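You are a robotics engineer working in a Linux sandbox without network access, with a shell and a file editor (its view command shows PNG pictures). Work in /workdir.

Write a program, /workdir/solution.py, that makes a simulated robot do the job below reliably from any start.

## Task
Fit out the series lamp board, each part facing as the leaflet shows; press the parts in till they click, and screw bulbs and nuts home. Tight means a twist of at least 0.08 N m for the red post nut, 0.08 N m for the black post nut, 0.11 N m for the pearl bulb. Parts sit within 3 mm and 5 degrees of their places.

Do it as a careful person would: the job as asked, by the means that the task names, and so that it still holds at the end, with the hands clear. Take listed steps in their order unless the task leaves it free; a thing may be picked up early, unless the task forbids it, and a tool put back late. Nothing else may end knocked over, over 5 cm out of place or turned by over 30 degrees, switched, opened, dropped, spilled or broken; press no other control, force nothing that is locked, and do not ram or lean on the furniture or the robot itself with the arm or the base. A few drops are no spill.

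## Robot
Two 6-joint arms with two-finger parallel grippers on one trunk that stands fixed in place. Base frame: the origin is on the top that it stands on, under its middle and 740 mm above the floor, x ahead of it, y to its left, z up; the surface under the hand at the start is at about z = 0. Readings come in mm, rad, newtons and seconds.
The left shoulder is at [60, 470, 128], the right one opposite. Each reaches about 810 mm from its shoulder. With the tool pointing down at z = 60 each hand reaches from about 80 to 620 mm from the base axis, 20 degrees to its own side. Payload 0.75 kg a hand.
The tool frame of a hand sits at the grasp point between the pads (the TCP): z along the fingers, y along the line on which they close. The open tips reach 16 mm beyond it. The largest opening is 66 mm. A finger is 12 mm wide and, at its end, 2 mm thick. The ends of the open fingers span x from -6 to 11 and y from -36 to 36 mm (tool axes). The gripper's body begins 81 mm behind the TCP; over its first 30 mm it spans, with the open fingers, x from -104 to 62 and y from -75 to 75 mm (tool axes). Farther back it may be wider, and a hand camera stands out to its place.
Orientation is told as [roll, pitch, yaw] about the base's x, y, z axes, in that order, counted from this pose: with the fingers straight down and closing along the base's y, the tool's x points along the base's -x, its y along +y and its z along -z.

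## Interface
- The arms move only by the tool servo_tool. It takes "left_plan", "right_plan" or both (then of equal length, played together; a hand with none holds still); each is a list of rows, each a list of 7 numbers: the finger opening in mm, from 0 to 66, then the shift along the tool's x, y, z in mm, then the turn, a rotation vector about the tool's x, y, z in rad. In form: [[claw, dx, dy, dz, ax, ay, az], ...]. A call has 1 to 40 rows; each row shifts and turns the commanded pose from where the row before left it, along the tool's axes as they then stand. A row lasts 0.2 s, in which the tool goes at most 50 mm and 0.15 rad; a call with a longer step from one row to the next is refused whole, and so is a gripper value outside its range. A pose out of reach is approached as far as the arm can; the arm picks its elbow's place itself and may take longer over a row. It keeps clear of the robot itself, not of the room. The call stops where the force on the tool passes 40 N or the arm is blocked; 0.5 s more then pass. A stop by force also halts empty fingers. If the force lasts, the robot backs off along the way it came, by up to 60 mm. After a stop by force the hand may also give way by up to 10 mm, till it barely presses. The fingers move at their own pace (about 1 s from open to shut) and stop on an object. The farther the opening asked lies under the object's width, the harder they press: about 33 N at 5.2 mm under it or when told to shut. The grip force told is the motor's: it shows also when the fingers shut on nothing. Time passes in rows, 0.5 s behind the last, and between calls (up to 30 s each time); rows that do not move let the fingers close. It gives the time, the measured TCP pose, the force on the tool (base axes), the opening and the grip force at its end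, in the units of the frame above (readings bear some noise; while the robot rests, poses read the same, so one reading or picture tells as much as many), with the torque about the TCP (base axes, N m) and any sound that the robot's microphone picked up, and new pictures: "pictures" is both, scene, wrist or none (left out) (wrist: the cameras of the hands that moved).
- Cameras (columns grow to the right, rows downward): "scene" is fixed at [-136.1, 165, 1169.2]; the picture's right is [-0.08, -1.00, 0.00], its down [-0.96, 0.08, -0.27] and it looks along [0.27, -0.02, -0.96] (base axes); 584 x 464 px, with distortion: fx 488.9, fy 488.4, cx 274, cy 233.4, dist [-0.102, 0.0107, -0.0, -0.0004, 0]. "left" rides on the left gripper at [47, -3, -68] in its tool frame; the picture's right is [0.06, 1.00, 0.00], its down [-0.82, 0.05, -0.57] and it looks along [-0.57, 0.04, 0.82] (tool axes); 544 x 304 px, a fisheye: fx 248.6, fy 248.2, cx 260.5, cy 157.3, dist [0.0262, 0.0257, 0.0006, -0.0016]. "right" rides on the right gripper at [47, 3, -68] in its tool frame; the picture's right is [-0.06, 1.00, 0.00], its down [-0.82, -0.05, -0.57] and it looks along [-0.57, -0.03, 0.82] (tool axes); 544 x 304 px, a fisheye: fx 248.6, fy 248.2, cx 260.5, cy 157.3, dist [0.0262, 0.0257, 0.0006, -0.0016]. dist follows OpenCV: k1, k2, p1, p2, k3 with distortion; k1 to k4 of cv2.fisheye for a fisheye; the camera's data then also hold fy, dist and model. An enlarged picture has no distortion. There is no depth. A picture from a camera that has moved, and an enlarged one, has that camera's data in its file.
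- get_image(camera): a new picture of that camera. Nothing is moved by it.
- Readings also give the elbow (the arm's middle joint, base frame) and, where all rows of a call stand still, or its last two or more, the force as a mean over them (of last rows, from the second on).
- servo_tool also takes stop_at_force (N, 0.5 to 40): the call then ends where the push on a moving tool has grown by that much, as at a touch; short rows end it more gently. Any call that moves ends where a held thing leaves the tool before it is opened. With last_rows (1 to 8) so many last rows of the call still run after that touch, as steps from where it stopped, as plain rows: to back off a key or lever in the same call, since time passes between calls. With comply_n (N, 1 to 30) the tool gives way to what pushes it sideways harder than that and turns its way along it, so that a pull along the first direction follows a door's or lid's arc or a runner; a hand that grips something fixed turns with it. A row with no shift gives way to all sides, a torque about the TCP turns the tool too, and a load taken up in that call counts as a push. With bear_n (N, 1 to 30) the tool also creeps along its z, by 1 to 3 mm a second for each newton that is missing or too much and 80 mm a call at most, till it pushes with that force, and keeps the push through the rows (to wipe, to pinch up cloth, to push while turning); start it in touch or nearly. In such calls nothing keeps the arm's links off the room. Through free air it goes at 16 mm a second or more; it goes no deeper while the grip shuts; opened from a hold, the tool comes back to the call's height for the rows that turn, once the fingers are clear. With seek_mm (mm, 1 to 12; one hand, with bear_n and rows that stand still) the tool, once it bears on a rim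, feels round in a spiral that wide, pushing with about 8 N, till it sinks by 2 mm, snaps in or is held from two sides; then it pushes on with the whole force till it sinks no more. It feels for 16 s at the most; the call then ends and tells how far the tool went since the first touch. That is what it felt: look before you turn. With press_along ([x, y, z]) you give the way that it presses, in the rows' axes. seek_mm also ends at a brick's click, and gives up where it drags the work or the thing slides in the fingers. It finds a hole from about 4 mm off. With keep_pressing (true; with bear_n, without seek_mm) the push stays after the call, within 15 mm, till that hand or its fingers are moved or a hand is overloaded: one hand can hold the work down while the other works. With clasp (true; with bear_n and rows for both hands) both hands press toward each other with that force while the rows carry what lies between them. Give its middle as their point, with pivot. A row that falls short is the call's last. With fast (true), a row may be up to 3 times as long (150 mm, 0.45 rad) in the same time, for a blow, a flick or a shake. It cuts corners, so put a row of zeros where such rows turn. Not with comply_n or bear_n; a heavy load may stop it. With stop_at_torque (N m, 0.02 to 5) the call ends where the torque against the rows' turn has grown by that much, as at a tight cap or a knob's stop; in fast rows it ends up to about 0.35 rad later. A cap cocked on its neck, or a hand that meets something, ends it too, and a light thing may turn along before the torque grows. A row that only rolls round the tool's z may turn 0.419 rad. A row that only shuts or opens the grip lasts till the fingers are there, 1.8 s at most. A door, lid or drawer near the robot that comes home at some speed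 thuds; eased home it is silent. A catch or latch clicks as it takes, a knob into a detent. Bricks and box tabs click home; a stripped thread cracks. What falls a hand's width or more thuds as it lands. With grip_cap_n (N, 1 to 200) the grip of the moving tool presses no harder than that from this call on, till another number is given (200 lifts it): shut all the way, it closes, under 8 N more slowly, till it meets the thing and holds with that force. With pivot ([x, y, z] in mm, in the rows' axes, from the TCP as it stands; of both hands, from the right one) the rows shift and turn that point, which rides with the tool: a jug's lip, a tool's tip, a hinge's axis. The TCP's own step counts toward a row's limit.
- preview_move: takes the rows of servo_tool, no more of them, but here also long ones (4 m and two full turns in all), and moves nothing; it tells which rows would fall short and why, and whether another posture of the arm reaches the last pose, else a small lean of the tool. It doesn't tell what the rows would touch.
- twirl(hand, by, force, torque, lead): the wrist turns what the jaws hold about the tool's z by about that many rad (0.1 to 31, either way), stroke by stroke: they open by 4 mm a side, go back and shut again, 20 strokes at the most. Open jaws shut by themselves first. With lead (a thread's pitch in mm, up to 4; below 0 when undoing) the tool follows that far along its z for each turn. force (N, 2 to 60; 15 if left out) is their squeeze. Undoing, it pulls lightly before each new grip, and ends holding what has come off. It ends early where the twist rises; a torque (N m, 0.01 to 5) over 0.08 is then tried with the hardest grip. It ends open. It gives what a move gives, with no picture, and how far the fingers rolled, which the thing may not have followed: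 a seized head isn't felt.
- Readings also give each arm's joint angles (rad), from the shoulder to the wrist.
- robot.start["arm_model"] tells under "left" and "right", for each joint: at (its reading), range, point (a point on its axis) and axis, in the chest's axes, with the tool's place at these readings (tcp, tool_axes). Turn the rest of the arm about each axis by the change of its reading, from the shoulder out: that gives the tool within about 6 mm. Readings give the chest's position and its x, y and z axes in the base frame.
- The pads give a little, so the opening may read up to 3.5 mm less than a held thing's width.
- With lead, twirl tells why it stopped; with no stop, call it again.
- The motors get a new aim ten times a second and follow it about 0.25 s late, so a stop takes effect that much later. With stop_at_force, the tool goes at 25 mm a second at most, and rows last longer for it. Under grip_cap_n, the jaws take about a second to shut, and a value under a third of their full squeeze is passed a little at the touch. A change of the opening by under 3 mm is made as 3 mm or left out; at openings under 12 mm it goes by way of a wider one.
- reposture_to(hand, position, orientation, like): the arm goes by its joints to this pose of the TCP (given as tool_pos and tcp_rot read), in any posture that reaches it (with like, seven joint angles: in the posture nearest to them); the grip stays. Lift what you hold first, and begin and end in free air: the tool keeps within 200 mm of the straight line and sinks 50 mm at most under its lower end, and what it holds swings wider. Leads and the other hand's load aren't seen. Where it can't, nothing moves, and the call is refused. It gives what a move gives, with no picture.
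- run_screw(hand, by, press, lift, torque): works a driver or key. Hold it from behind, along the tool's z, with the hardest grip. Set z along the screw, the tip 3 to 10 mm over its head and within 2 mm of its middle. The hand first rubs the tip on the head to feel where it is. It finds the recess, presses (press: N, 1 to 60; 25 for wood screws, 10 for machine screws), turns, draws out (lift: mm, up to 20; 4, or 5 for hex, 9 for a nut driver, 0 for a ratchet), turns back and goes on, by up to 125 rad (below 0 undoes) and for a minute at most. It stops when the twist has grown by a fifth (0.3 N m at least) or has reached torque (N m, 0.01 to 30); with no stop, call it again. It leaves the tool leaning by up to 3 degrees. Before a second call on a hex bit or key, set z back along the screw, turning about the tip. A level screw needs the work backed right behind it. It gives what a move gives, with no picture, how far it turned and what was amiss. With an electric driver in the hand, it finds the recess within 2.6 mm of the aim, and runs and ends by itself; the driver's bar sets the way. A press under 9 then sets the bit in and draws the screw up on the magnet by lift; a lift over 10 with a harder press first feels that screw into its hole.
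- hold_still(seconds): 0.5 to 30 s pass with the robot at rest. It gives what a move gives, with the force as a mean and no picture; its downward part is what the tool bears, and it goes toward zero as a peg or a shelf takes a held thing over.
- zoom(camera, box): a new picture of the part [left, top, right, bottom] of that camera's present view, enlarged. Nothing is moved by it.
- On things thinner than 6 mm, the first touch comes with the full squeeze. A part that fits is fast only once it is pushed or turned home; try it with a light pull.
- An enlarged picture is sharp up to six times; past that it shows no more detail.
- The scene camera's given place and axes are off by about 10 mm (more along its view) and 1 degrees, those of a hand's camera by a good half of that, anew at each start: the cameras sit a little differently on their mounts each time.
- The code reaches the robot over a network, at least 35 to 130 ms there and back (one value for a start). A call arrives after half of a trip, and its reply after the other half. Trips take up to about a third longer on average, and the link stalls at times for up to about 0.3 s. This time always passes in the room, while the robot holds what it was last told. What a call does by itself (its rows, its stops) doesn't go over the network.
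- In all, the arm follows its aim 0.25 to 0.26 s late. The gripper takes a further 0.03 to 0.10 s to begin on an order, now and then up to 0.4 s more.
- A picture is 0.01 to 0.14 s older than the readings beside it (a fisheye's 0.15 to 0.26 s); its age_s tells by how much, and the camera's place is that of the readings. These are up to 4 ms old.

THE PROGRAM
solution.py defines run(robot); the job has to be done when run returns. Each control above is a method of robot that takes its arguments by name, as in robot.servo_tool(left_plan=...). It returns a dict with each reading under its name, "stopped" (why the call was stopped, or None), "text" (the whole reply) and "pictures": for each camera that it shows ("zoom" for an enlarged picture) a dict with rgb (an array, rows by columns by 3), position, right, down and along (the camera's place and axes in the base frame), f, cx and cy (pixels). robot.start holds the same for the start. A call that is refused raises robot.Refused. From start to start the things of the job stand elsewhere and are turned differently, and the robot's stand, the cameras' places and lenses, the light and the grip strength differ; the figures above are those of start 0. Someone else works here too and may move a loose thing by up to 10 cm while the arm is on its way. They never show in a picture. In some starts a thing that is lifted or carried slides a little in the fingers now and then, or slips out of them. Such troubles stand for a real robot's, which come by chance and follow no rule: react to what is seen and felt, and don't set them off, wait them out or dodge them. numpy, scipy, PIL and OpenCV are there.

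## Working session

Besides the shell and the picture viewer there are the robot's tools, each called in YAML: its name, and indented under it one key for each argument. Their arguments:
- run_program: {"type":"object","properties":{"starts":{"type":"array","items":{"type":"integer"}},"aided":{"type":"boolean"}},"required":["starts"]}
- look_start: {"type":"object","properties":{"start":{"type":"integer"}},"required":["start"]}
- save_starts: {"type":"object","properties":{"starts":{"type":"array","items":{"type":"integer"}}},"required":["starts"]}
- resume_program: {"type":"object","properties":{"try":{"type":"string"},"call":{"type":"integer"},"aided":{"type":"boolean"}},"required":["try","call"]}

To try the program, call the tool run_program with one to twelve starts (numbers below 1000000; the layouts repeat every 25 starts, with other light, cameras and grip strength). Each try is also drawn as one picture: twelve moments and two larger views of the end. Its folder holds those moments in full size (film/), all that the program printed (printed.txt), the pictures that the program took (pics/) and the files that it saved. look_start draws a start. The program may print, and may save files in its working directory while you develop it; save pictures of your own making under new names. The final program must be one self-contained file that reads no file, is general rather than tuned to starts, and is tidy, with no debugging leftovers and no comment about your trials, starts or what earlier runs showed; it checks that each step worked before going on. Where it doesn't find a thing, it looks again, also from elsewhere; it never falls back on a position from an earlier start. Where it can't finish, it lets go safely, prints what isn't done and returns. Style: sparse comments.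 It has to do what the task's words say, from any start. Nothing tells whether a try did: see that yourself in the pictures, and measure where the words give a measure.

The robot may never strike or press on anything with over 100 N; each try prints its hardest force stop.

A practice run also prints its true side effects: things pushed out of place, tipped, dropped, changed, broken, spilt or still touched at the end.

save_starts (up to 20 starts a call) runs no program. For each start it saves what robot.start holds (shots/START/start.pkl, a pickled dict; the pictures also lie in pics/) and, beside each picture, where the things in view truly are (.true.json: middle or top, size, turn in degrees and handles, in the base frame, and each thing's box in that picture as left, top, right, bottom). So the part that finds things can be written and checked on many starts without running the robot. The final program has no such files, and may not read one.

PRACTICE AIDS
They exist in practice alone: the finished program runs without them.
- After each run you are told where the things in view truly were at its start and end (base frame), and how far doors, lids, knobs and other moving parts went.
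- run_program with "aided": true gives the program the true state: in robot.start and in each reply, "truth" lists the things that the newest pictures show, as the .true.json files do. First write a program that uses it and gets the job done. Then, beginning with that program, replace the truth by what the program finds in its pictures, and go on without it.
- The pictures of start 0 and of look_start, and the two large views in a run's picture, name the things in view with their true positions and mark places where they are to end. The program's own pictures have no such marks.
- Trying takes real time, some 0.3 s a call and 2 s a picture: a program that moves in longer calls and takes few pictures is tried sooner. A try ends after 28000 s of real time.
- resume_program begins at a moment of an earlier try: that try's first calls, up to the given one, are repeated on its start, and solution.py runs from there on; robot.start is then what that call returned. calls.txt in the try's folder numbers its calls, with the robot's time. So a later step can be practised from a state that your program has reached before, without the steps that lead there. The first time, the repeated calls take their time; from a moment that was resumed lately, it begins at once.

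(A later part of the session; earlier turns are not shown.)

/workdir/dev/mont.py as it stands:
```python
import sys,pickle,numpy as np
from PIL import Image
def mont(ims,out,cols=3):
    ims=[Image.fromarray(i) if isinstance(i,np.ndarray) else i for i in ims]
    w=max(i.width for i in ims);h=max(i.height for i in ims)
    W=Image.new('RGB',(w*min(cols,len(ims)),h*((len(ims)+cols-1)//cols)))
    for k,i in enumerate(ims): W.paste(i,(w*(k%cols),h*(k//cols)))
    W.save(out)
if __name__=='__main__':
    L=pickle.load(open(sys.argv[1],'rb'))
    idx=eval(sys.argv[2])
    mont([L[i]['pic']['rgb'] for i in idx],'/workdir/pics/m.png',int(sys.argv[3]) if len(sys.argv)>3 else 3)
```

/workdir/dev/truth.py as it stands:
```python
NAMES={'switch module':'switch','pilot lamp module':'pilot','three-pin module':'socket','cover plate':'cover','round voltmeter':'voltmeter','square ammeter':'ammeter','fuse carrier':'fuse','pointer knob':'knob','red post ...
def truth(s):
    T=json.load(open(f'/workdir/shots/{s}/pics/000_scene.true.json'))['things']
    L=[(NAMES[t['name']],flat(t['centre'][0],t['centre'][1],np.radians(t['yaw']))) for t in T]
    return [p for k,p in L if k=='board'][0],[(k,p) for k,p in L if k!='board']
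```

run_program:
  starts: [40,41,43,44,50,51,52,53,54,55,56,57]

```text
start 40: the program ran to its end; ended at 1389 s after 766 calls; force stops 0; side effects: none; picture: runs/035_start40/film.png
truly, at the start (base frame, mm): series lamp board middle [316.0, -75.0, 38.0], turned -89.0 degrees; switch module middle [4.0, 209.0, 14.0], turned 33.0 degrees; switch module middle [126.0, 306.0, 14.0], turned 90.0 degrees; switch module middle [347.0, 170.0, 14.0], turned 105.0 degrees; pilot lamp module middle [404.0, 341.0, 13.0], turned -168.0 degrees; three-pin module middle [104.0, 172.0, 12.0], turned 80.0 degrees; cover plate middle [461.0, 256.0, 5.0], turned 8.0 degrees; round voltmeter middle [269.0, -367.0, 13.0], turned 89.0 degrees; square ammeter middle [172.0, -334.0, 13.0], turned 109.0 degrees; fuse carrier middle [482.0, 32.0, 15.0], turned 43.0 degrees; fuse carrier middle [252.0, 172.0, 15.0], turned 140.0 degrees; pointer knob middle [252.0, -489.0, 9.0], turned -123.0 degrees; red post nut middle [155.0, -20.0, 9.0], turned -54.0 degrees; black post nut middle [113.0, -151.0, 9.0], turned -155.0 degrees; pearl bulb middle [466.0, -65.0, 38.0], turned -135.0 degrees; pearl bulb middle [513.0, -467.0, 38.0], turned -142.0 degrees
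truly, at the end (base frame, mm): series lamp board middle [313.0, -73.0, 38.0], turned -89.0 degrees; switch module middle [250.0, 62.0, 51.0], turned -89.0 degrees; switch module middle [250.0, 6.0, 51.0], turned -89.0 degrees; switch module middle [250.0, 34.0, 51.0], turned -89.0 degrees; pilot lamp module middle [251.0, -22.0, 50.0], turned 90.0 degrees; three-pin module middle [251.0, -61.0, 49.0], turned -89.0 degrees; cover plate middle [250.0, -5.0, 53.0], turned -89.0 degrees; round voltmeter middle [377.0, -140.0, 49.0], turned -89.0 degrees; square ammeter middle [378.0, -210.0, 49.0], turned -89.0 degrees; fuse carrier middle [316.0, -12.0, 67.0], turned 90.0 degrees; fuse carrier middle [316.0, 62.0, 66.0], turned 91.0 degrees; pointer knob middle [317.0, -93.0, 57.0], turned -89.0 degrees; red post nut middle [318.0, -158.0, 62.0], turned -82.0 degrees; black post nut middle [319.0, -213.0, 62.0], turned 177.0 degrees; pearl bulb middle [376.0, -72.0, 94.0], turned 39.0 degrees; pearl bulb middle [374.0, 68.0, 94.0], turned -178.0 degrees
setbacks 4
real 2309 in calls 2199

start 41: the program ran to its end; ended at 2432 s after 1020 calls; force stops 0; side effects: none; picture: runs/035_start41/film.png
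truly, at the start (base frame, mm): series lamp board middle [359.0, -80.0, 38.0], turned 90.0 degrees; switch module middle [190.0, 461.0, 14.0], turned 17.0 degrees; switch module middle [215.0, -110.0, 14.0], turned 64.0 degrees; switch module middle [180.0, 105.0, 14.0], turned -173.0 degrees; pilot lamp module middle [146.0, 343.0, 13.0], turned -89.0 degrees; three-pin module middle [277.0, 338.0, 12.0], turned 49.0 degrees; cover plate middle [494.0, 321.0, 5.0], turned 50.0 degrees; round voltmeter middle [74.0, -112.0, 13.0], turned -83.0 degrees; square ammeter middle [140.0, -193.0, 13.0], turned 96.0 degrees; fuse carrier middle [259.0, 219.0, 15.0], turned -22.0 degrees; fuse carrier middle [159.0, 37.0, 15.0], turned 138.0 degrees; pointer knob middle [163.0, -288.0, 9.0], turned -98.0 degrees; red post nut middle [305.0, -407.0, 9.0], turned -22.0 degrees; black post nut middle [213.0, -450.0, 9.0], turned -49.0 degrees; pearl bulb middle [530.0, -297.0, 38.0], turned -81.0 degrees; pearl bulb middle [465.0, -541.0, 38.0], turned 49.0 degrees
truly, at the end (base frame, mm): series lamp board middle [357.0, -79.0, 38.0], turned 89.0 degrees; switch module middle [418.0, -159.0, 51.0], turned 89.0 degrees; switch module middle [417.0, -215.0, 51.0], turned 89.0 degrees; switch module middle [418.0, -187.0, 51.0], turned 90.0 degrees; pilot lamp module middle [418.0, -131.0, 50.0], turned 89.0 degrees; three-pin module middle [418.0, -92.0, 49.0], turned 89.0 degrees; cover plate middle [418.0, -148.0, 53.0], turned 89.0 degrees; round voltmeter middle [294.0, -11.0, 49.0], turned 90.0 degrees; square ammeter middle [295.0, 59.0, 49.0], turned 89.0 degrees; fuse carrier middle [352.0, -139.0, 66.0], turned -91.0 degrees; fuse carrier middle [351.0, -214.0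, 66.0], turned 90.0 degrees; pointer knob middle [353.0, -59.0, 57.0], turned 89.0 degrees; red post nut middle [354.0, 6.0, 62.0], turned 55.0 degrees; black post nut middle [354.0, 61.0, 62.0], turned 22.0 degrees; pearl bulb middle [292.0, -219.0, 94.0], turned 34.0 degrees; pearl bulb middle [293.0, -149.0, 94.0], turned -72.0 degrees
setbacks 2
real 3382 in calls 3039

start 43: the program ran to its end; ended at 1295 s after 651 calls; force stops 0; side effects: none; picture: runs/035_start43/film.png
truly, at the start (base frame, mm): series lamp board middle [328.0, -65.0, 38.0], turned -89.0 degrees; switch module middle [426.0, 175.0, 14.0], turned -8.0 degrees; switch module middle [150.0, 124.0, 14.0], turned 177.0 degrees; switch module middle [59.0, 158.0, 14.0], turned 177.0 degrees; pilot lamp module middle [43.0, 254.0, 13.0], turned 22.0 degrees; three-pin module middle [263.0, 378.0, 12.0], turned -69.0 degrees; cover plate middle [497.0, 320.0, 5.0], turned 161.0 degrees; round voltmeter middle [125.0, -90.0, 13.0], turned -17.0 degrees; square ammeter middle [88.0, -173.0, 13.0], turned 54.0 degrees; fuse carrier middle [241.0, 238.0, 15.0], turned 18.0 degrees; fuse carrier middle [115.0, 36.0, 15.0], turned 79.0 degrees; pointer knob middle [266.0, -414.0, 9.0], turned 116.0 degrees; red post nut middle [90.0, -288.0, 9.0], turned -127.0 degrees; black post nut middle [465.0, -96.0, 9.0], turned -96.0 degrees; pearl bulb middle [319.0, -338.0, 38.0], turned 157.0 degrees; pearl bulb middle [214.0, -293.0, 38.0], turned 179.0 degrees
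truly, at the end (base frame, mm): series lamp board middle [327.0, -66.0, 38.0], turned -90.0 degrees; switch module middle [265.0, 69.0, 51.0], turned -90.0 degrees; switch module middle [265.0, 41.0, 51.0], turned -90.0 degrees; switch module middle [265.0, 13.0, 51.0], turned -90.0 degrees; pilot lamp module middle [265.0, -15.0, 50.0], turned 90.0 degrees; three-pin module middle [265.0, -54.0, 49.0], turned -90.0 degrees; cover plate middle [265.0, 2.0, 53.0], turned -90.0 degrees; round voltmeter middle [390.0, -134.0, 49.0], turned -90.0 degrees; square ammeter middle [391.0, -204.0, 49.0], turned -90.0 degrees; fuse carrier middle [330.0, 69.0, 66.0], turned 90.0 degrees; fuse carrier middle [331.0, -6.0, 66.0], turned 90.0 degrees; pointer knob middle [331.0, -86.0, 57.0], turned -89.0 degrees; red post nut middle [331.0, -151.0, 62.0], turned -146.0 degrees; black post nut middle [332.0, -206.0, 62.0], turned -47.0 degrees; pearl bulb middle [390.0, 4.0, 94.0], turned 45.0 degrees; pearl bulb middle [390.0, -66.0, 94.0], turned -12.0 degrees
setbacks 2
real 2136 in calls 2062

start 44: the program ran to its end; ended at 2105 s after 1000 calls; force stops 0; side effects: none; picture: runs/035_start44/film.png
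truly, at the start (base frame, mm): series lamp board middle [325.0, -60.0, 38.0], turned -90.0 degrees; switch module middle [154.0, -104.0, 14.0], turned 63.0 degrees; switch module middle [220.0, 174.0, 14.0], turned 22.0 degrees; switch module middle [87.0, 13.0, 14.0], turned 144.0 degrees; pilot lamp module middle [81.0, 348.0, 13.0], turned -159.0 degrees; three-pin module middle [188.0, 340.0, 12.0], turned -145.0 degrees; cover plate middle [454.0, 275.0, 5.0], turned -52.0 degrees; round voltmeter middle [67.0, -95.0, 13.0], turned -105.0 degrees; square ammeter middle [279.0, -453.0, 13.0], turned 110.0 degrees; fuse carrier middle [170.0, 21.0, 15.0], turned -119.0 degrees; fuse carrier middle [474.0, -21.0, 15.0], turned -139.0 degrees; pointer knob middle [147.0, -381.0, 9.0], turned -93.0 degrees; red post nut middle [201.0, -340.0, 9.0], turned 117.0 degrees; black post nut middle [309.0, -292.0, 9.0], turned 0.0 degrees; pearl bulb middle [226.0, -558.0, 38.0], turned 152.0 degrees; pearl bulb middle [310.0, -349.0, 38.0], turned 127.0 degrees
truly, at the end (base frame, mm): series lamp board middle [326.0, -60.0, 38.0], turned -90.0 degrees; switch module middle [263.0, 47.0, 51.0], turned -90.0 degrees; switch module middle [263.0, 75.0, 51.0], turned -90.0 degrees; switch module middle [263.0, 19.0, 51.0], turned -90.0 degrees; pilot lamp module middle [263.0, -9.0, 50.0], turned -90.0 degrees; three-pin module middle [264.0, -48.0, 49.0], turned -90.0 degrees; cover plate middle [263.0, 8.0, 53.0], turned -90.0 degrees; round voltmeter middle [389.0, -128.0, 49.0], turned -90.0 degrees; square ammeter middle [389.0, -198.0, 49.0], turned -90.0 degrees; fuse carrier middle [329.0, 75.0, 66.0], turned -90.0 degrees; fuse carrier middle [330.0, 1.0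, 66.0], turned -90.0 degrees; pointer knob middle [330.0, -80.0, 57.0], turned -89.0 degrees; red post nut middle [330.0, -145.0, 62.0], turned 134.0 degrees; black post nut middle [330.0, -200.0, 62.0], turned 129.0 degrees; pearl bulb middle [389.0, -60.0, 94.0], turned 58.0 degrees; pearl bulb middle [388.0, 80.0, 94.0], turned 32.0 degrees
setbacks 6
real 3102 in calls 2872

start 50: the program ran to its end; ended at 1415 s after 808 calls; force stops 0; side effects: none; picture: runs/035_start50/film.png
truly, at the start (base frame, mm): series lamp board middle [276.0, 49.0, 38.0], turned -2.0 degrees; switch module middle [308.0, 330.0, 14.0], turned -95.0 degrees; switch module middle [22.0, 316.0, 14.0], turned 147.0 degrees; switch module middle [44.0, 167.0, 14.0], turned 16.0 degrees; pilot lamp module middle [303.0, 230.0, 13.0], turned 47.0 degrees; three-pin module middle [307.0, 432.0, 12.0], turned -89.0 degrees; cover plate middle [458.0, 435.0, 5.0], turned -104.0 degrees; round voltmeter middle [475.0, -248.0, 13.0], turned -60.0 degrees; square ammeter middle [202.0, -280.0, 13.0], turned -36.0 degrees; fuse carrier middle [99.0, 347.0, 15.0], turned 135.0 degrees; fuse carrier middle [202.0, 397.0, 15.0], turned 58.0 degrees; pointer knob middle [206.0, -181.0, 9.0], turned 6.0 degrees; red post nut middle [352.0, -120.0, 9.0], turned 134.0 degrees; black post nut middle [271.0, -342.0, 9.0], turned 145.0 degrees; pearl bulb middle [513.0, -329.0, 38.0], turned -24.0 degrees; pearl bulb middle [303.0, -204.0, 38.0], turned 133.0 degrees
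truly, at the end (base frame, mm): series lamp board middle [277.0, 52.0, 38.0], turned -2.0 degrees; switch module middle [167.0, -6.0, 51.0], turned -2.0 degrees; switch module middle [195.0, -7.0, 51.0], turned -2.0 degrees; switch module middle [139.0, -5.0, 51.0], turned -2.0 degrees; pilot lamp module middle [223.0, -8.0, 50.0], turned -2.0 degrees; three-pin module middle [262.0, -10.0, 49.0], turned -2.0 degrees; cover plate middle [206.0, -7.0, 53.0], turned -2.0 degrees; round voltmeter middle [348.0, 112.0, 49.0], turned -2.0 degrees; square ammeter middle [418.0, 109.0, 49.0], turned -2.0 degrees; fuse carrier middle [217.0, 58.0, 66.0], turned 177.0 degrees; fuse carrier middle [142.0, 62.0, 66.0], turned -2.0 degrees; pointer knob middle [297.0, 55.0, 57.0], turned -3.0 degrees; red post nut middle [362.0, 52.0, 62.0], turned -175.0 degrees; black post nut middle [417.0, 50.0, 62.0], turned -126.0 degrees; pearl bulb middle [280.0, 115.0, 94.0], turned 139.0 degrees; pearl bulb middle [210.0, 118.0, 94.0], turned -2.0 degrees
setbacks 2
real 2228 in calls 2134

start 51: the program ran to its end; ended at 2184 s after 1000 calls; force stops 2, the hardest at 40 N; side effects: none; picture: runs/035_start51/film.png
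truly, at the start (base frame, mm): series lamp board middle [325.0, 42.0, 38.0], turned -90.0 degrees; switch module middle [300.0, 389.0, 14.0], turned -89.0 degrees; switch module middle [276.0, 297.0, 14.0], turned 89.0 degrees; switch module middle [183.0, 358.0, 14.0], turned -112.0 degrees; pilot lamp module middle [82.0, 334.0, 13.0], turned -86.0 degrees; three-pin module middle [127.0, 231.0, 12.0], turned -60.0 degrees; cover plate middle [522.0, 293.0, 5.0], turned 8.0 degrees; round voltmeter middle [130.0, -43.0, 13.0], turned 179.0 degrees; square ammeter middle [244.0, -268.0, 13.0], turned -112.0 degrees; fuse carrier middle [477.0, 127.0, 15.0], turned 148.0 degrees; fuse carrier middle [355.0, 324.0, 15.0], turned -112.0 degrees; pointer knob middle [101.0, -109.0, 9.0], turned -142.0 degrees; black post nut middle [225.0, -391.0, 9.0], turned -167.0 degrees; pearl bulb middle [251.0, -454.0, 38.0], turned -163.0 degrees; pearl bulb middle [319.0, -219.0, 38.0], turned -65.0 degrees; pearl bulb middle [476.0, -256.0, 38.0], turned -147.0 degrees
truly, at the end (base frame, mm): series lamp board middle [326.0, 41.0, 38.0], turned -91.0 degrees; switch module middle [265.0, 177.0, 51.0], turned -91.0 degrees; switch module middle [265.0, 149.0, 51.0], turned -91.0 degrees; switch module middle [265.0, 121.0, 51.0], turned -91.0 degrees; pilot lamp module middle [265.0, 93.0, 50.0], turned -91.0 degrees; three-pin module middle [264.0, 54.0, 49.0], turned -91.0 degrees; cover plate middle [264.0, 110.0, 53.0], turned -91.0 degrees; round voltmeter middle [388.0, -27.0, 49.0], turned -90.0 degrees; square ammeter middle [387.0, -97.0, 49.0], turned -90.0 degrees; fuse carrier middle [330.0, 101.0, 66.0], turned 89.0 degrees; fuse carrier middle [331.0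, 176.0, 66.0], turned -91.0 degrees; pointer knob middle [329.0, 21.0, 57.0], turned -90.0 degrees; red post nut middle [328.0, -44.0, 62.0], turned 66.0 degrees; black post nut middle [328.0, -99.0, 62.0], turned -65.0 degrees; pearl bulb middle [390.0, 181.0, 94.0], turned 110.0 degrees; pearl bulb middle [389.0, 111.0, 94.0], turned -154.0 degrees
setbacks 5
real 3167 in calls 2903

start 52: the program ran to its end; ended at 1141 s after 673 calls; force stops 0; side effects: none; picture: runs/035_start52/film.png
truly, at the start (base frame, mm): series lamp board middle [257.0, 16.0, 38.0], turned -89.0 degrees; switch module middle [58.0, 165.0, 14.0], turned 66.0 degrees; switch module middle [145.0, 263.0, 14.0], turned 79.0 degrees; switch module middle [221.0, 478.0, 14.0], turned 68.0 degrees; pilot lamp module middle [242.0, 273.0, 13.0], turned -165.0 degrees; three-pin module middle [336.0, 421.0, 12.0], turned -80.0 degrees; cover plate middle [459.0, 312.0, 5.0], turned 108.0 degrees; round voltmeter middle [418.0, -157.0, 13.0], turned -56.0 degrees; square ammeter middle [85.0, -157.0, 13.0], turned -136.0 degrees; fuse carrier middle [39.0, 242.0, 15.0], turned 70.0 degrees; fuse carrier middle [199.0, 342.0, 15.0], turned -82.0 degrees; pointer knob middle [206.0, -464.0, 9.0], turned 176.0 degrees; red post nut middle [110.0, -58.0, 9.0], turned 98.0 degrees; black post nut middle [489.0, -293.0, 9.0], turned 14.0 degrees; pearl bulb middle [199.0, -293.0, 38.0], turned 65.0 degrees; pearl bulb middle [51.0, -320.0, 38.0], turned -91.0 degrees
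truly, at the end (base frame, mm): series lamp board middle [258.0, 17.0, 38.0], turned -89.0 degrees; switch module middle [194.0, 123.0, 51.0], turned -89.0 degrees; switch module middle [194.0, 151.0, 51.0], turned -89.0 degrees; switch module middle [195.0, 95.0, 51.0], turned -89.0 degrees; pilot lamp module middle [195.0, 67.0, 50.0], turned 91.0 degrees; three-pin module middle [196.0, 28.0, 49.0], turned -89.0 degrees; cover plate middle [195.0, 84.0, 53.0], turned -89.0 degrees; round voltmeter middle [322.0, -50.0, 49.0], turned -89.0 degrees; square ammeter middle [323.0, -120.0, 49.0], turned -89.0 degrees; fuse carrier middle [260.0, 152.0, 67.0], turned 91.0 degrees; fuse carrier middle [261.0, 77.0, 66.0], turned -89.0 degrees; pointer knob middle [263.0, -3.0, 57.0], turned -89.0 degrees; red post nut middle [264.0, -68.0, 62.0], turned -24.0 degrees; black post nut middle [264.0, -123.0, 62.0], turned -167.0 degrees; pearl bulb middle [321.0, 18.0, 94.0], turned -102.0 degrees; pearl bulb middle [320.0, 88.0, 94.0], turned 19.0 degrees
setbacks 0
real 1802 in calls 1738

start 53: the program ran to its end; ended at 1150 s after 650 calls; force stops 0; side effects: none; picture: runs/035_start53/film.png
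truly, at the start (base frame, mm): series lamp board middle [271.0, 71.0, 38.0], turned -90.0 degrees; switch module middle [333.0, 572.0, 14.0], turned 132.0 degrees; switch module middle [363.0, 322.0, 14.0], turned -17.0 degrees; switch module middle [118.0, 73.0, 14.0], turned -119.0 degrees; pilot lamp module middle [249.0, 500.0, 13.0], turned 6.0 degrees; three-pin module middle [288.0, 365.0, 12.0], turned -55.0 degrees; cover plate middle [431.0, 474.0, 5.0], turned 8.0 degrees; round voltmeter middle [81.0, -292.0, 13.0], turned 9.0 degrees; square ammeter middle [183.0, -248.0, 13.0], turned -120.0 degrees; fuse carrier middle [17.0, 245.0, 15.0], turned 122.0 degrees; fuse carrier middle [143.0, 339.0, 15.0], turned 130.0 degrees; pointer knob middle [269.0, -243.0, 9.0], turned 79.0 degrees; red post nut middle [416.0, -1.0, 9.0], turned 154.0 degrees; black post nut middle [107.0, -29.0, 9.0], turned -150.0 degrees; pearl bulb middle [429.0, 73.0, 38.0], turned -121.0 degrees; pearl bulb middle [202.0, -152.0, 38.0], turned -105.0 degrees
truly, at the end (base frame, mm): series lamp board middle [272.0, 71.0, 38.0], turned -91.0 degrees; switch module middle [211.0, 179.0, 51.0], turned -90.0 degrees; switch module middle [211.0, 207.0, 51.0], turned -91.0 degrees; switch module middle [211.0, 151.0, 51.0], turned -91.0 degrees; pilot lamp module middle [210.0, 123.0, 50.0], turned -90.0 degrees; three-pin module middle [210.0, 84.0, 49.0], turned -91.0 degrees; cover plate middle [210.0, 140.0, 53.0], turned -91.0 degrees; round voltmeter middle [334.0, 3.0, 49.0], turned -90.0 degrees; square ammeter middle [333.0, -67.0, 50.0], turned -91.0 degrees; fuse carrier middle [277.0, 206.0, 66.0], turned 89.0 degrees; fuse carrier middle [276.0, 131.0, 66.0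], turned 89.0 degrees; pointer knob middle [275.0, 51.0, 57.0], turned -90.0 degrees; red post nut middle [275.0, -14.0, 62.0], turned 134.0 degrees; black post nut middle [274.0, -69.0, 62.0], turned 90.0 degrees; pearl bulb middle [335.0, 141.0, 94.0], turned 57.0 degrees; pearl bulb middle [336.0, 211.0, 94.0], turned 141.0 degrees
setbacks 2
real 1934 in calls 1851

start 54: the program ran to its end; ended at 1175 s after 665 calls; force stops 0; side effects: none; picture: runs/035_start54/film.png
truly, at the start (base frame, mm): series lamp board middle [325.0, -60.0, 38.0], turned -90.0 degrees; switch module middle [473.0, 112.0, 14.0], turned 169.0 degrees; switch module middle [168.0, -4.0, 14.0], turned 164.0 degrees; switch module middle [137.0, 126.0, 14.0], turned -115.0 degrees; pilot lamp module middle [189.0, 279.0, 13.0], turned -131.0 degrees; three-pin module middle [24.0, 301.0, 12.0], turned -105.0 degrees; cover plate middle [453.0, 244.0, 5.0], turned 156.0 degrees; round voltmeter middle [380.0, -581.0, 13.0], turned -46.0 degrees; square ammeter middle [485.0, -144.0, 13.0], turned -83.0 degrees; fuse carrier middle [77.0, 95.0, 15.0], turned 104.0 degrees; fuse carrier middle [115.0, 230.0, 15.0], turned 73.0 degrees; pointer knob middle [228.0, -313.0, 9.0], turned 166.0 degrees; red post nut middle [220.0, -528.0, 9.0], turned -61.0 degrees; black post nut middle [283.0, -287.0, 9.0], turned -163.0 degrees; pearl bulb middle [261.0, -399.0, 38.0], turned 53.0 degrees; pearl bulb middle [527.0, -419.0, 38.0], turned -34.0 degrees
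truly, at the end (base frame, mm): series lamp board middle [325.0, -59.0, 38.0], turned -91.0 degrees; switch module middle [264.0, 21.0, 51.0], turned -91.0 degrees; switch module middle [265.0, 49.0, 51.0], turned -91.0 degrees; switch module middle [266.0, 77.0, 51.0], turned -91.0 degrees; pilot lamp module middle [264.0, -7.0, 50.0], turned -91.0 degrees; three-pin module middle [263.0, -46.0, 49.0], turned -91.0 degrees; cover plate middle [264.0, 10.0, 53.0], turned -91.0 degrees; round voltmeter middle [387.0, -128.0, 49.0], turned -91.0 degrees; square ammeter middle [385.0, -198.0, 49.0], turned -91.0 degrees; fuse carrier middle [330.0, 1.0, 66.0], turned 89.0 degrees; fuse carrier middle [331.0, 76.0, 66.0], turned 89.0 degrees; pointer knob middle [329.0, -79.0, 57.0], turned -90.0 degrees; red post nut middle [327.0, -144.0, 62.0], turned 155.0 degrees; black post nut middle [326.0, -199.0, 62.0], turned -175.0 degrees; pearl bulb middle [388.0, -60.0, 94.0], turned -109.0 degrees; pearl bulb middle [389.0, 10.0, 94.0], turned -176.0 degrees
setbacks 0
real 2049 in calls 1993

start 55: the program ran to its end; ended at 1347 s after 755 calls; force stops 4, the hardest at 48 N; side effects: none; picture: runs/035_start55/film.png
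truly, at the start (base frame, mm): series lamp board middle [313.0, -53.0, 38.0], turned -95.0 degrees; switch module middle [109.0, 131.0, 14.0], turned -129.0 degrees; switch module middle [220.0, 187.0, 14.0], turned -80.0 degrees; switch module middle [481.0, 89.0, 14.0], turned 117.0 degrees; pilot lamp module middle [136.0, 343.0, 13.0], turned -68.0 degrees; cover plate middle [402.0, 268.0, 5.0], turned -86.0 degrees; round voltmeter middle [471.0, -315.0, 13.0], turned 11.0 degrees; square ammeter middle [298.0, -363.0, 13.0], turned -31.0 degrees; fuse carrier middle [228.0, 231.0, 15.0], turned 8.0 degrees; fuse carrier middle [129.0, -1.0, 15.0], turned -83.0 degrees; pointer knob middle [92.0, -258.0, 9.0], turned 145.0 degrees; red post nut middle [59.0, -318.0, 9.0], turned 108.0 degrees; black post nut middle [293.0, -294.0, 9.0], turned -70.0 degrees; pearl bulb middle [477.0, -211.0, 38.0], turned -142.0 degrees; pearl bulb middle [293.0, -457.0, 38.0], turned 15.0 degrees; pearl bulb middle [567.0, -373.0, 38.0], turned -63.0 degrees
truly, at the end (base frame, mm): series lamp board middle [315.0, -61.0, 38.0], turned -95.0 degrees; switch module middle [264.0, 51.0, 51.0], turned -96.0 degrees; switch module middle [266.0, 79.0, 51.0], turned -96.0 degrees; switch module middle [261.0, 23.0, 51.0], turned -95.0 degrees; pilot lamp module middle [258.0, -4.0, 50.0], turned 85.0 degrees; three-pin module middle [254.0, -43.0, 49.0], turned -95.0 degrees; cover plate middle [260.0, 13.0, 53.0], turned -96.0 degrees; round voltmeter middle [371.0, -135.0, 49.0], turned -96.0 degrees; square ammeter middle [364.0, -205.0, 49.0], turned -95.0 degrees; fuse carrier middle [325.0, -2.0, 66.0], turned 84.0 degrees; fuse carrier middle [332.0, 73.0, 67.0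], turned -95.0 degrees; pointer knob middle [317.0, -81.0, 57.0], turned -95.0 degrees; red post nut middle [311.0, -146.0, 62.0], turned 75.0 degrees; black post nut middle [306.0, -201.0, 62.0], turned -74.0 degrees; pearl bulb middle [384.0, 3.0, 94.0], turned 73.0 degrees; pearl bulb middle [378.0, -67.0, 94.0], turned -58.0 degrees
setbacks 3
real 2165 in calls 2064

start 56: the program ran to its end; ended at 1404 s after 748 calls; force stops 2, the hardest at 50 N; side effects: none; picture: runs/035_start56/film.png
truly, at the start (base frame, mm): series lamp board middle [264.0, -66.0, 38.0], turned 22.0 degrees; switch module middle [224.0, 313.0, 14.0], turned -174.0 degrees; switch module middle [36.0, 234.0, 14.0], turned 111.0 degrees; switch module middle [289.0, 169.0, 14.0], turned 28.0 degrees; pilot lamp module middle [219.0, 244.0, 13.0], turned -94.0 degrees; three-pin module middle [422.0, 199.0, 12.0], turned -84.0 degrees; cover plate middle [405.0, 346.0, 5.0], turned 91.0 degrees; round voltmeter middle [295.0, -496.0, 13.0], turned -152.0 degrees; square ammeter middle [249.0, -393.0, 13.0], turned 39.0 degrees; fuse carrier middle [558.0, 258.0, 15.0], turned 51.0 degrees; fuse carrier middle [193.0, 133.0, 15.0], turned -41.0 degrees; pointer knob middle [456.0, -513.0, 9.0], turned -103.0 degrees; red post nut middle [620.0, -347.0, 9.0], turned 0.0 degrees; black post nut middle [169.0, -398.0, 9.0], turned 46.0 degrees; pearl bulb middle [491.0, -348.0, 38.0], turned -10.0 degrees; pearl bulb middle [297.0, -290.0, 38.0], turned 21.0 degrees
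truly, at the end (base frame, mm): series lamp board middle [263.0, -66.0, 38.0], turned 22.0 degrees; switch module middle [213.0, -153.0, 51.0], turned 22.0 degrees; switch module middle [187.0, -163.0, 51.0], turned 22.0 degrees; switch module middle [161.0, -174.0, 51.0], turned 22.0 degrees; pilot lamp module middle [239.0, -142.0, 50.0], turned -158.0 degrees; three-pin module middle [275.0, -128.0, 49.0], turned 22.0 degrees; cover plate middle [223.0, -149.0, 53.0], turned 22.0 degrees; round voltmeter middle [303.0, 18.0, 49.0], turned 22.0 degrees; square ammeter middle [368.0, 43.0, 49.0], turned 22.0 degrees; fuse carrier middle [136.0, -112.0, 66.0], turned 22.0 degrees; fuse carrier middle [206.0, -85.0, 66.0], turned 22.0 degrees; pointer knob middle [280.0, -55.0, 57.0], turned 21.0 degrees; red post nut middle [341.0, -31.0, 62.0], turned 58.0 degrees; black post nut middle [392.0, -11.0, 62.0], turned 32.0 degrees; pearl bulb middle [240.0, -8.0, 94.0], turned -137.0 degrees; pearl bulb middle [175.0, -33.0, 94.0], turned -128.0 degrees
setbacks 1
real 2233 in calls 2168

start 57: the program ran to its end; ended at 1117 s after 619 calls; force stops 0; side effects: none; picture: runs/035_start57/film.png
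truly, at the start (base frame, mm): series lamp board middle [322.0, -70.0, 38.0], turned -88.0 degrees; switch module middle [159.0, 18.0, 14.0], turned -52.0 degrees; switch module middle [82.0, 311.0, 14.0], turned -108.0 degrees; switch module middle [530.0, 219.0, 14.0], turned 168.0 degrees; pilot lamp module middle [48.0, 115.0, 13.0], turned -77.0 degrees; three-pin module middle [407.0, 180.0, 12.0], turned 67.0 degrees; cover plate middle [251.0, 295.0, 5.0], turned -177.0 degrees; round voltmeter middle [310.0, -341.0, 13.0], turned -99.0 degrees; square ammeter middle [499.0, -453.0, 13.0], turned 76.0 degrees; fuse carrier middle [472.0, 54.0, 15.0], turned 96.0 degrees; fuse carrier middle [152.0, -85.0, 15.0], turned 75.0 degrees; pointer knob middle [336.0, -481.0, 9.0], turned 159.0 degrees; red post nut middle [259.0, -507.0, 9.0], turned -138.0 degrees; black post nut middle [166.0, -261.0, 9.0], turned 117.0 degrees; pearl bulb middle [484.0, -251.0, 38.0], turned 176.0 degrees; pearl bulb middle [188.0, -549.0, 38.0], turned -162.0 degrees
truly, at the end (base frame, mm): series lamp board middle [323.0, -70.0, 38.0], turned -88.0 degrees; switch module middle [256.0, 62.0, 51.0], turned -88.0 degrees; switch module middle [257.0, 6.0, 51.0], turned -88.0 degrees; switch module middle [256.0, 34.0, 51.0], turned -88.0 degrees; pilot lamp module middle [259.0, -22.0, 50.0], turned -88.0 degrees; three-pin module middle [260.0, -61.0, 49.0], turned -88.0 degrees; cover plate middle [258.0, -5.0, 53.0], turned -88.0 degrees; round voltmeter middle [389.0, -135.0, 49.0], turned -88.0 degrees; square ammeter middle [391.0, -205.0, 49.0], turned -88.0 degrees; fuse carrier middle [324.0, -10.0, 66.0], turned 92.0 degrees; fuse carrier middle [321.0, 65.0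, 66.0], turned 92.0 degrees; pointer knob middle [328.0, -90.0, 57.0], turned -89.0 degrees; red post nut middle [330.0, -155.0, 62.0], turned -87.0 degrees; black post nut middle [333.0, -210.0, 62.0], turned 98.0 degrees; pearl bulb middle [383.0, 2.0, 94.0], turned 0.0 degrees; pearl bulb middle [380.0, 72.0, 94.0], turned 155.0 degrees
setbacks 3
real 1841 in calls 1774
```

```bash
cd /workdir; cat dev/sum.sh; dev/sum.sh 035 2>&1 | cut -c1-220
```

```text
#!/bin/bash
# dev/sum.sh RUNNO : one-screen digest of each try
for d in /workdir/runs/$1_start*; do echo "## $(basename $d) $(tail -1 $d/dbg.txt | cut -c1-50)"
awk '/^==/{p=$0; sub(/clock.*/,"",p); y=""} /^  route/{if(y==""){for(i=1;i<=NF;i++) if($i=="end") y=$(i-1)}} /ENGAGED/{if(p~/nut/) g=g sprintf(" %.0f",($2-y+720)%360)} /SETBACK|POPPED|DEFEAT|HALT|REGRIP|LOST|anew|crossing|refused|thud|crack/{print substr(p,4) ":" substr($0,1,110)} /snug/{s=s " " $2} /^==/{if(s!="")t=t " |" s; s=""} END{gsub(/0\./,".",t); print "snug" t; print "nut turn" g}' $d/dbg.txt | tr -s ' ' | uniq -c | cut -c6-; done
## 035_start40 == end call 766 clock 1389.00
 1 three-pin module (-12, -62) call 169 : SETBACK it doesn't go in 
 1 three-pin module (-12, -62) call 169 : REGRIP 39.00
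 1 ammeter (138, 63) call 275 : SETBACK it doesn't go in 
 1 fuse carrier (-60, 4) call 369 : SETBACK it isn't where it was 
 1 fuse carrier (-60, 4) call 369 : REGRIP 16.70
 1 fuse carrier (-60, 4) call 369 : REGRIP 12.90
 1 fuse carrier (-60, 4) call 369 : SETBACK it doesn't click 
 1 snug | .22 .25 | .11 .13 .10 .08 .17 .16 .17 .31 | .32 | .13 .17 .37 | .14 .41
 1 nut turn 331 333
## 035_start41 == end call 1020 clock 2431.80
 1 three-pin module (-12, -62) call 309 : SETBACK it has been moved 
 1 three-pin module (-12, -62) call 309 : SETBACK it isn't where it was 
 1 snug | .12 .11 .17 .12 .13 .15 .18 .20 | .23 .25 | .16 .36 | .10 .18 .18 .15 .15 .36 | .34
 1 nut turn 43 66
## 035_start43 == end call 651 clock 1294.50
 1 switch module (-135, -62) call 76 : SETBACK it has been moved 
 1 switch module (-107, -62) call 106 : SETBACK it isn't where it was 
 1 bulb (0, 63) call 597 : REGRIP 39.50
 1 snug | .33 | .24 .31 | .25 .41 | .30 | .32
 1 nut turn 343 50
## 035_start44 == end call 1000 clock 2105.00
 1 switch module (-79, -62) call 179 : SETBACK it isn't where it was 
 2 fuse carrier (-60, 4) call 526 : SETBACK it doesn't go in 
 2 fuse carrier (-60, 4) call 526 : REGRIP 16.70
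 1 fuse carrier (-60, 4) call 526 : SETBACK it doesn't go in 
 1 fuse carrier (-60, 4) call 526 : REGRIP 16.90
 1 fuse carrier (-60, 4) call 526 : SETBACK it doesn't go in 
 2 fuse carrier (-60, 4) call 526 : REGRIP 16.70
 1 fuse carrier (-60, 4) call 526 : SETBACK it doesn't go in 
 1 fuse carrier (-60, 4) call 526 : REGRIP 16.70
 1 snug | .15 .08 .10 .00 -.04 -.07 -.03 -.06 .07 -.02 .08 .13 .15 .20 .25 | .05 .08 .09 .12 .13 .17 .23 | .34 | .31 | .39
 1 nut turn 17 130
## 035_start50 == end call 808 clock 1415.10
 1 switch module (-135, -62) call 36 : crossing 270 150 18.61 51
 1 cover plate (-68, -62) call 189 : REGRIP 56.80
 1 fuse carrier (-135, 4) call 328 : SETBACK it doesn't go in 
 1 bulb (-70, 63) call 583 : SETBACK the hand doesn't get down to it 
 1 snug | .10 .08 .11 .10 .14 .17 .19 | .25 .26 | .29 | .16 .16 .63 | .14 .13 .16 .15 .16 .50
 1 nut turn 89 89
## 035_start51 == end call 1000 clock 2183.60
 3 voltmeter (68, 63) call 316 : SETBACK it doesn't go in 
 1 ammeter (138, 63) call 508 : HALT clock: 1338.2 | stops so far: 2, the hardest at 40 N | stopped in row 5 (right hand): the held thin
 1 ammeter (138, 63) call 508 : SETBACK stopped in row 5 (right hand): the held thing left the tool; the commanded pose is now the measured 
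 1 ammeter (138, 63) call 508 : LOST at [ 242.29 -270.63 81.74] 518
 1 knob (20, 4) call 550 : SETBACK it doesn't go in 
 1 knob (20, 4) call 550 : REGRIP 24.80
 1 snug | .15 .15 .13 .16 .19 .18 | .13 .12 .19 .24 | .29 | .22 .16 .23 .44 | .18 .17 .19 .18 .18 .33
 1 nut turn 340 94
## 035_start52 == end call 673 clock 1140.80
 1 bulb (-70, 63) call 459 : REGRIP 39.50
 1 snug | .20 .22 | .21 .19 | .35 | .19 .22 .22 | .20 .19 .17 .21 .37
 1 nut turn 238 176
## 035_start53 == end call 650 clock 1150.10
 1 knob (20, 4) call 246 : SETBACK it isn't where it was 
 1 red nut (85, 4) call 328 : SETBACK it needs another grasp 
 1 snug | .29 | .24 .18 | .16 .22 .31 | .31 | .18 .20 .18 .46
 1 nut turn 335 223
## 035_start54 == end call 665 clock 1175.00
 1 snug | .12 .15 .22 | .19 .22 | .06 .01 -.01 .01 .01 .00 -.00 .02 .04 -.01 .06 .01 .02 .01 .00 .03 .18 .21 .19 .18 .19 .45 | .16 .22 .62 | .22 .30
 1 nut turn 216 348
## 035_start55 == end call 755 clock 1347.10
 2 pilot lamp module (-51, -62) call 143 : REGRIP 38.90
 1 pilot lamp module (-51, -62) call 143 : SETBACK it doesn't click 
 3 pilot lamp module (-51, -62) call 143 : REGRIP 38.90
 1 three-pin module (-12, -62) call 224 : REGRIP 38.90
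 1 bulb (-70, 63) call 558 : SETBACK it has been moved 
 1 bulb (-140, 63) call 611 : SETBACK it isn't where it was 
 1 snug | .11 .09 .18 .19 | .09 -.01 .11 .25 .35 | .35 | .30 | .18 .20 .19 .39
 1 nut turn 325 10
## 035_start56 == end call 748 clock 1403.80
 1 switch module (-107, -62) call 58 : crossing 270 150 -7.38 42
 1 cover plate (-68, -62) call 257 : REGRIP 57.20
 1 black nut (140, 4) call 523 : SETBACK it needs another grasp 
 1 snug | .11 .13 .10 .19 .28 | .25 .25 | .26 .62 | .12 .12 .13 .15 .19 .16 .19 .21 .32 | .14 .48
 1 nut turn 58 346
## 035_start57 == end call 619 clock 1117.20
 1 switch module (-135, -62) call 35 : SETBACK it has been moved 
 1 switch module (-135, -62) call 35 : SETBACK it isn't where it was 
 1 switch module (-135, -62) call 35 : REGRIP 38.90
 1 fuse carrier (-60, 4) call 303 : SETBACK it doesn't go in 
 1 snug | .09 .15 .13 .17 .23 | .09 .09 .07 .21 .26 | .28 .50 | .28 | .40
 1 nut turn 51 341
```

```bash
cd /workdir; sec(){ awk -v p="$2" '/^== /{f=index($0,p)>0} f' runs/$1/dbg.txt | sed 's/ | stops so far[^|]*//; s/clock: [0-9.]*//' | cut -c1-${3:-140}; }; declare -f sec > dev/sec.sh; sec 035_start41 "red nut" | grep -v "lower\|back\|settled\|shut" | awk '/snug/{printf "%s ",$2;next}{print}'; echo; python3 - <<'E'
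import numpy as np
d={40:((-54,-82,331),(-155,177,333)),41:((-22,55,43),(-49,22,66)),43:((-127,-146,343),(-96,-47,50)),44:((117,134,17),(0,129,130)),50:((134,-175,89),(145,-126,89)),51:((0,0,0),(-167,-65,94)),52:((98,-24,238),(14,-167,176)),53:((154,134,335),(-150,90,223)),54:((-61,155,216),(-163,-175,348)),55:((108,75,325),(-70,-74,10)),56:((0,58,58),(46,32,346)),57:((-138,-87,51),(117,98,341))}
for s,v in d.items(): print(s,[(b-a-p+180)%360-180 for a,b,p in v],end='; ')
E
python3 - <<'E'
from PIL import Image
import glob
ims=[]
for d in sorted(glob.glob('/workdir/runs/035_*')):
    f=sorted(glob.glob(d+'/film/*'))
    ims.append(Image.open([x for x in f if 'end' not in x][-1] if False else f[11]).convert('RGB'))
print(f, ims[0].size)
E
```

```text
== red nut (85, 4) call 711 clock 1846.20
  route right fit [365.97 -14.11] 6.63 lean 0 w 16.80 d 5 at [ 317.41 -426.2 ] 113.53 end tilt 0.00 0.00
    part 209 0.57 0.57 [ 1.38 -0.28  0.17 -1.34 -0.26  0.  ]
    near 211 0.43 [ 0.12 -0.25 -0.67 -1.1  -0.1   0.  ]
    grip 15.80 16.80 33.10
    held 212 0.42 0.42 [-0.73  0.43 -1.03  0.18 -0.32 -0.  ]
    board 213 0.70 831 [ 1.24 -1.86 -0.    0.34  0.38 -0.17]
    offered [-0.55 -0.2  69.44  0.36 -0.3  -0.16]
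      at [-0.44 -0.32 64.7  -0.45 -0.18 -0.18]
      bear 5 [9.9, 15.6, 8.9] 
      at [-0.33 -0.49 64.68 -0.85 -0.12 -0.26]
      bear 5 [7.4, 10.3, 6.6]  | the right tool went since the first touch: [-1.6, -2.7, -5.8] | stopped in row 8 (right hand): it sank and 
      at [ 0.05  2.22 58.71 -1.77  0.11 -0.26]
      bear 5 [6.5, 10.7, 7.9] 
      at [ 0.01  2.28 58.71 -1.89  0.11 -0.27]
      ENGAGED 156.95 board 89.72
      turned 2.99 left 34.71 [ 0.68 -3.08 -0.45] 14.90 0.04 
      turned 5.68 left 29.03 [ 0.73 -0.73 -1.66] 14.90 0.01 
      turned 5.68 left 23.34 [0.83 0.05 0.82] 14.90 -0.01 
      turned 5.68 left 17.66 [ 0.82 -0.16  1.42] 14.90 0.02 
      turned 5.67 left 11.99 [ 0.81 -0.57  1.42] 15.20 0.01 
      turned 5.68 left 6.31 [1.01 0.52 0.79] 15.80 0.06 
      turned 4.79 left 1.52 [ 2.3  -0.48  0.21] 15.20 0.04 
      turned 0.90 left 0.61 [ 0.79 -0.88  0.31] 15.20 0.04 
      turned 0.78 left -0.16 [-0.7   1.11 -0.  ] 14.90 -0.19  | stopped in row 10 (right hand): the torque grew by the amount asked; the com
0.12 0.11 0.17 0.12 0.13 0.15 0.18 0.20 
40 [1, -1]; 41 [34, 5]; 43 [-2, -1]; 44 [0, -1]; 50 [-38, 0]; 51 [0, 8]; 52 [0, 3]; 53 [5, 17]; 54 [0, 0]; 55 [2, -14]; 56 [0, 0]; 57 [0, 0]; ['/workdir/runs/035_start57/film/00_0s.png', '/workdir/runs/035_start57/film/01_38s.png', '/workdir/runs/035_start57/film/02_80s.png', '/workdir/runs/035_start57/film/03_130s.png', '/workdir/runs/035_start57/film/04_193s.png', '/workdir/runs/035_start57/film/05_276s.png', '/workdir/runs/035_start57/film/06_353s.png', '/workdir/runs/035_start57/film/07_489s.png', '/workdir/runs/035_start57/film/08_673s.png', '/workdir/runs/035_start57/film/09_830s.png', '/workdir/runs/035_start57/film/10_971s.png', '/workdir/runs/035_start57/film/11_1117s.png'] (640, 400)
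```

```bash
cd /workdir; . dev/sec.sh; sec 035_start44 "fuse carrier (-60" 120 | grep -v "settled" | awk '/lower/{l=$0;next} {if(l)print l; l=""; print}' | uniq | head -120
```

```text
== fuse carrier (-60, 4) call 526 clock 1278.80
  route right fit [326.82 -14.84] 25.95 lean -0.20 w 14 d 4.00 at [470.62 -36.31] 41.03 end tilt 0.00 0.20
    part 158 0.76 0.76 [2.84 0.55 0.13 2.21 0.68 0.38]
    near 160 0.76 [ 0.5  -0.67  0.98  0.03  0.15 -0.25]
    grip 12.80 14 33.10
    held 161 0.67 0.67 [ 1.15  0.43 -0.06 -0.2   0.32  0.21]
    board 162 0.67 648 [-1.39  0.9   0.28 -0.24 -0.19  0.1 ]
        lower [-1.26  1.54 -1.13] False
    offered [-0.14  0.84 60.54 -0.15  0.2   0.03]
        lower [ 0.91  0.05 -7.46] False
      at [-0.05  0.91 60.46 -0.03  0.08  0.05]
      bear 8 [2.0, 2.8, 10.1] 
      at [ 0.26  0.67 60.44 -0.09 -0.09  0.03]
      bear 8 [-1.9, -4.8, -2.9]  | the right tool went since the first touch: [-0.6, -6.6, -4.3] | stopped in row 8 (rig
      at [-4.91  0.35 56.35 -1.37 -2.96 -0.9 ]
      bear 24 [-3.6, -8.4, 26.9] 
      at [-2.03 -0.47 55.55 -1.97 -4.57 -1.04]
    held 163 0.40 0.66 [-0.22 -0.08 -1.65 -1.72 -8.26  0.47]
      at [  3.23  -0.01  57.41  -0.18 -12.99  -0.88]
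  SETBACK it doesn't go in 
    held 164 0.63 0.63 [ 0.03 -0.01 -0.2   0.21 -0.22 -0.14]
    board 165 0.69 619 [-1.51  1.34  0.37 -0.29 -0.12  0.11]
        lower [-0.04 -0.21 -0.48] False
    offered [ 0.21 -0.04 63.48  0.13 -0.07  0.06]
        lower [ 0.16 -0.13 -7.53] False
      at [ 0.13  0.16 60.53  0.02 -0.47  0.01]
      bear 8 [-0.4, -1.1, 11.5] 
      at [ 0.13  0.16 60.53  0.02 -0.47  0.01]
      bear 8 [2.4, 4.3, 3.4]  | the right tool went since the first touch: [-1.3, -6.3, -4.3] | stopped in row 8 (right 
      at [-5.13  0.97 56.31 -0.69 -2.06 -0.84]
    held 166 0.45 0.63 [ -4.1   -0.65   3.28   1.19 -11.51   0.1 ]
      at [  5.53  -0.61  53.51  -1.85 -13.68  -0.62]
  SETBACK it doesn't go in 
    held 167 0.48 0.52 [ -2.56  -0.71   5.22  -1.09 -10.76  -0.4 ]
    board 168 0.66 610 [-1.56  1.85  0.46 -0.35 -0.17  0.05]
        lower [0.72 0.79 7.18] False
    offered [ 1.37 -0.46 72.66 -3.23 -5.73 -0.24]
        lower [0.1  1.62 1.34] False
      at [-1.6   0.06 51.66 -2.13 -4.14  0.47]
    held 169 0.58 0.58 [-0.49  0.82  1.5  -0.48 -0.24  0.76]
      at [-0.9  -0.43 47.16 -1.91 -4.32 -0.45]
      REGRIP 16.70
      bear 24 [-2.8, -4.4, 27.2] 
      at [ 3.61  1.11 46.44 -0.44 -1.72 -0.  ]
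    held 170 0.33 0.42 [-0.82  0.   -4.69  1.23 -7.8   1.07]
      at [ 8.48  0.42 51.36 -1.41 -9.6  -1.33]
      REGRIP 16.70
      bear 30 [-4.6, -4.6, 29.6] 
      at [ 5.63  1.35 45.07 -0.77 -1.77 -0.12]
    held 171 0.37 0.50 [  2.92  -0.6  -11.64  -0.42  15.86  -0.11]
      at [-4.85  0.64 57.21 -0.31 13.97  0.04]
  SETBACK it doesn't go in 
    held 172 0.73 0.73 [-0.13  0.01  0.32 -0.04 -0.21 -0.1 ]
        lower [-0.07 -2.34 -9.01] False
    down [140.04 -17.62   1.01] 0.95 0.21
        look 173
        look 174
  route right fit [326.82 -14.84] 1.41 lean 0 w 14 d 4.00 at [140.04 -17.62] 90.60 end tilt 0.00 0.00
    part 175 0.80 0.80 [ 1.62 -0.31  1.08  0.2  -0.08 -0.24]
    near 177 0.75 [ 0.04  0.13  0.22  0.11  0.03 -0.  ]
    grip 12.80 14 32.90
    held 178 0.49 0.54 [-0.86 -0.13  7.75 -1.59  2.2  -0.71]
    board 179 0.67 638 [-1.59  1.36  0.49 -0.29 -0.14  0.05]
        lower [ 0.55  0.5  -1.15] False
    offered [ 0.4   0.2  64.02 -0.16 -0.21 -0.2 ]
        lower [-0.66 -0.8   0.2 ] False
      at [ 0.81 -0.7  52.8  -0.4  -0.15 -0.16]
    held 180 0.47 0.55 [-5.64 -0.46 -2.31 -1.42 -5.44  0.12]
      at [10.97  0.33 53.62  1.22 -5.62 -0.06]
      REGRIP 16.90
      bear 24 [-3.7, -3.9, 25.9] 
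      at [ 1.57  0.21 49.69 -0.4  -0.75  0.1 ]
    held 181 0.41 0.55 [  8.09  -1.49   3.34  -1.85 -10.88  -0.58]
      at [ -0.68  -0.59  46.01   1.52 -11.67   0.71]
  SETBACK it doesn't go in 
    held 182 0.46 0.53 [-4.44  0.9  -5.05 -0.19  0.74 -0.94]
    board 183 0.67 612 [-2.27  2.14  0.71 -0.34 -0.15  0.06]
        lower [0.05 0.71 2.23] False
    offered [ 0.36 -0.45 63.63 -0.09 -0.46 -0.03]
        lower [ 0.38  0.1  -1.03] False
      at [-0.08  0.34 54.03  0.01 -0.52 -0.19]
    held 184 0.52 0.57 [ 5.04 -0.34  1.4   0.67  1.14  0.94]
      at [-4.23 -0.39 53.41 -0.74  0.35 -1.  ]
      REGRIP 16.70
      bear 24 [-2.6, -3.1, 26.1] 
      at [ 1.14 -0.36 52.91 -1.21 -1.83 -0.21]
    held 185 0.44 0.59 [ 3.61  0.88 -2.43 -1.5  -3.8  -0.43]
      at [ 0.61  1.08 55.25  0.35 -5.73  0.33]
      REGRIP 16.70
      bear 30 [-2.8, 0.3, 29.2] 
      at [ 4.7   0.45 49.35 -0.58 -1.72  0.05]
    held 186 0.41 0.51 [  2.87   0.48  -0.13  -1.13 -12.34   0.15]
      at [  8.13   1.14  49.79   0.57 -14.24   0.01]
  SETBACK it doesn't go in 
    held 187 0.46 0.50 [ 1.79 -0.7  -2.9  -0.03  0.93 -1.71]
    board 188 0.67 589 [-0.03 -0.26  0.53 -0.35 -0.15 -0.02]
        lower [0.89 1.32 4.07] False
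    offered [-0.04  0.06 58.92 -0.54 -1.05 -0.02]
        lower [ 0.25 -1.47 -1.16] True
      at [ 1.49  0.21 54.16 -0.64 -1.18  0.54]
    held 189 0.53 0.53 [-0.99 -0.06  0.99 -0.24  0.44 -0.25]
      at [ 3.47 -0.3  52.77 -0.24 -0.82  0.78]
      REGRIP 16.70
      bear 24 [-3.3, -4.3, 23.7] 
      at [ 1.49 -0.03 48.02 -0.81 -1.72 -0.1 ]
    held 190 0.42 0.74 [ 2.69  0.13 -7.65 -2.11  1.31 -0.04]
      at [-0.33  0.47 55.55  1.33 -0.51 -0.04]
      HEARD snap 1541.50
      bear 30 [-4.1, -3.6, 33.4]  | heard: snap
      at [-1.89  1.19 51.34  0.78 -1.33 -0.02]
```

```bash
cd /workdir; cat dev/rev.py; cat dev/env.py | head -60
```

```text
exec(open('/workdir/dev/env.py').read())
import zlib,base64
_h=open('/workdir/dev/hooks.py').read(); _d=dbg
exec(_h[_h.index('class Counter'):_h.index('def dump')].replace('_pk','pickle').replace('_zl','zlib').replace('_b64','base64').replace('_tm','time'))
class Fake: start={}; Refused=Exception
NK={k.name:k for k in KINDS}
def rev(run,call): return revive(Fake(),base64.b64encode(pickle.load(open(f'/workdir/runs/{run}/check.pkl','rb'))[call]))
def shape_of(e):
    S=board_solids()
    for k,p in e.get('fitted',[]): S+=[s.moved(flat(*p,0,NK[k].seat)) for s in NK[k].shape.solids]
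    return Shape(S,2.0,bears=True)
def others_of(e):
    o=[(shape_of(e),inv(e['cam'])@e['board'])]+([(LEAFLET,inv(e['cam'])@e['leaflet'])] if e.get('leaflet') is not None else [])
    if e.get('mount') is not None: o+=[(Shape(finger_solids(e['op']),0.7),inv(e['mount']))]
    return o
def log(run): return pickle.load(open(f'/workdir/runs/{run}/log.pkl','rb'))
import glob,pickle,sys,json,time
from scipy.optimize import least_squares
for f in sorted(glob.glob('/workdir/src/[a-y]_*.py')): exec(compile(open(f).read(),f,'exec'))
exec(open('/workdir/dev/dims.py').read()); exec(open('/workdir/dev/mont.py').read().split("if __name__")[0])
np.set_printoptions(suppress=True,linewidth=160,precision=2)
def load(r): return pickle.load(open(glob.glob(f'/workdir/runs/{r:03d}_*/log.pkl')[0],'rb'))
def dbg(*a): pass
def keep(*a,**k): return 0
def deg(v): return np.asarray(v)*[1,1,1,57.3,57.3,57.3]
exec(open('/workdir/dev/truth.py').read())
BOARD=Shape(board_solids(),2.0)
KD=dict(zip(('switch','pilot','socket','cover','voltmeter','ammeter','knob','fuse','red nut','black nut','bulb','rack'),KINDS)); SHAPES={k:v.shape for k,v in KD.items()}; KN={v:k for k,v in KD.items()}
def runs(r,s=None): return sorted(glob.glob(f'/workdir/runs/{r:03d}_start*'))
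def loadpic(f):
    d=json.load(open(f[:-4]+'.json')); d['rgb']=np.array(Image.open(f).convert('RGB')); return d
def dbg_heard(r): pass
```

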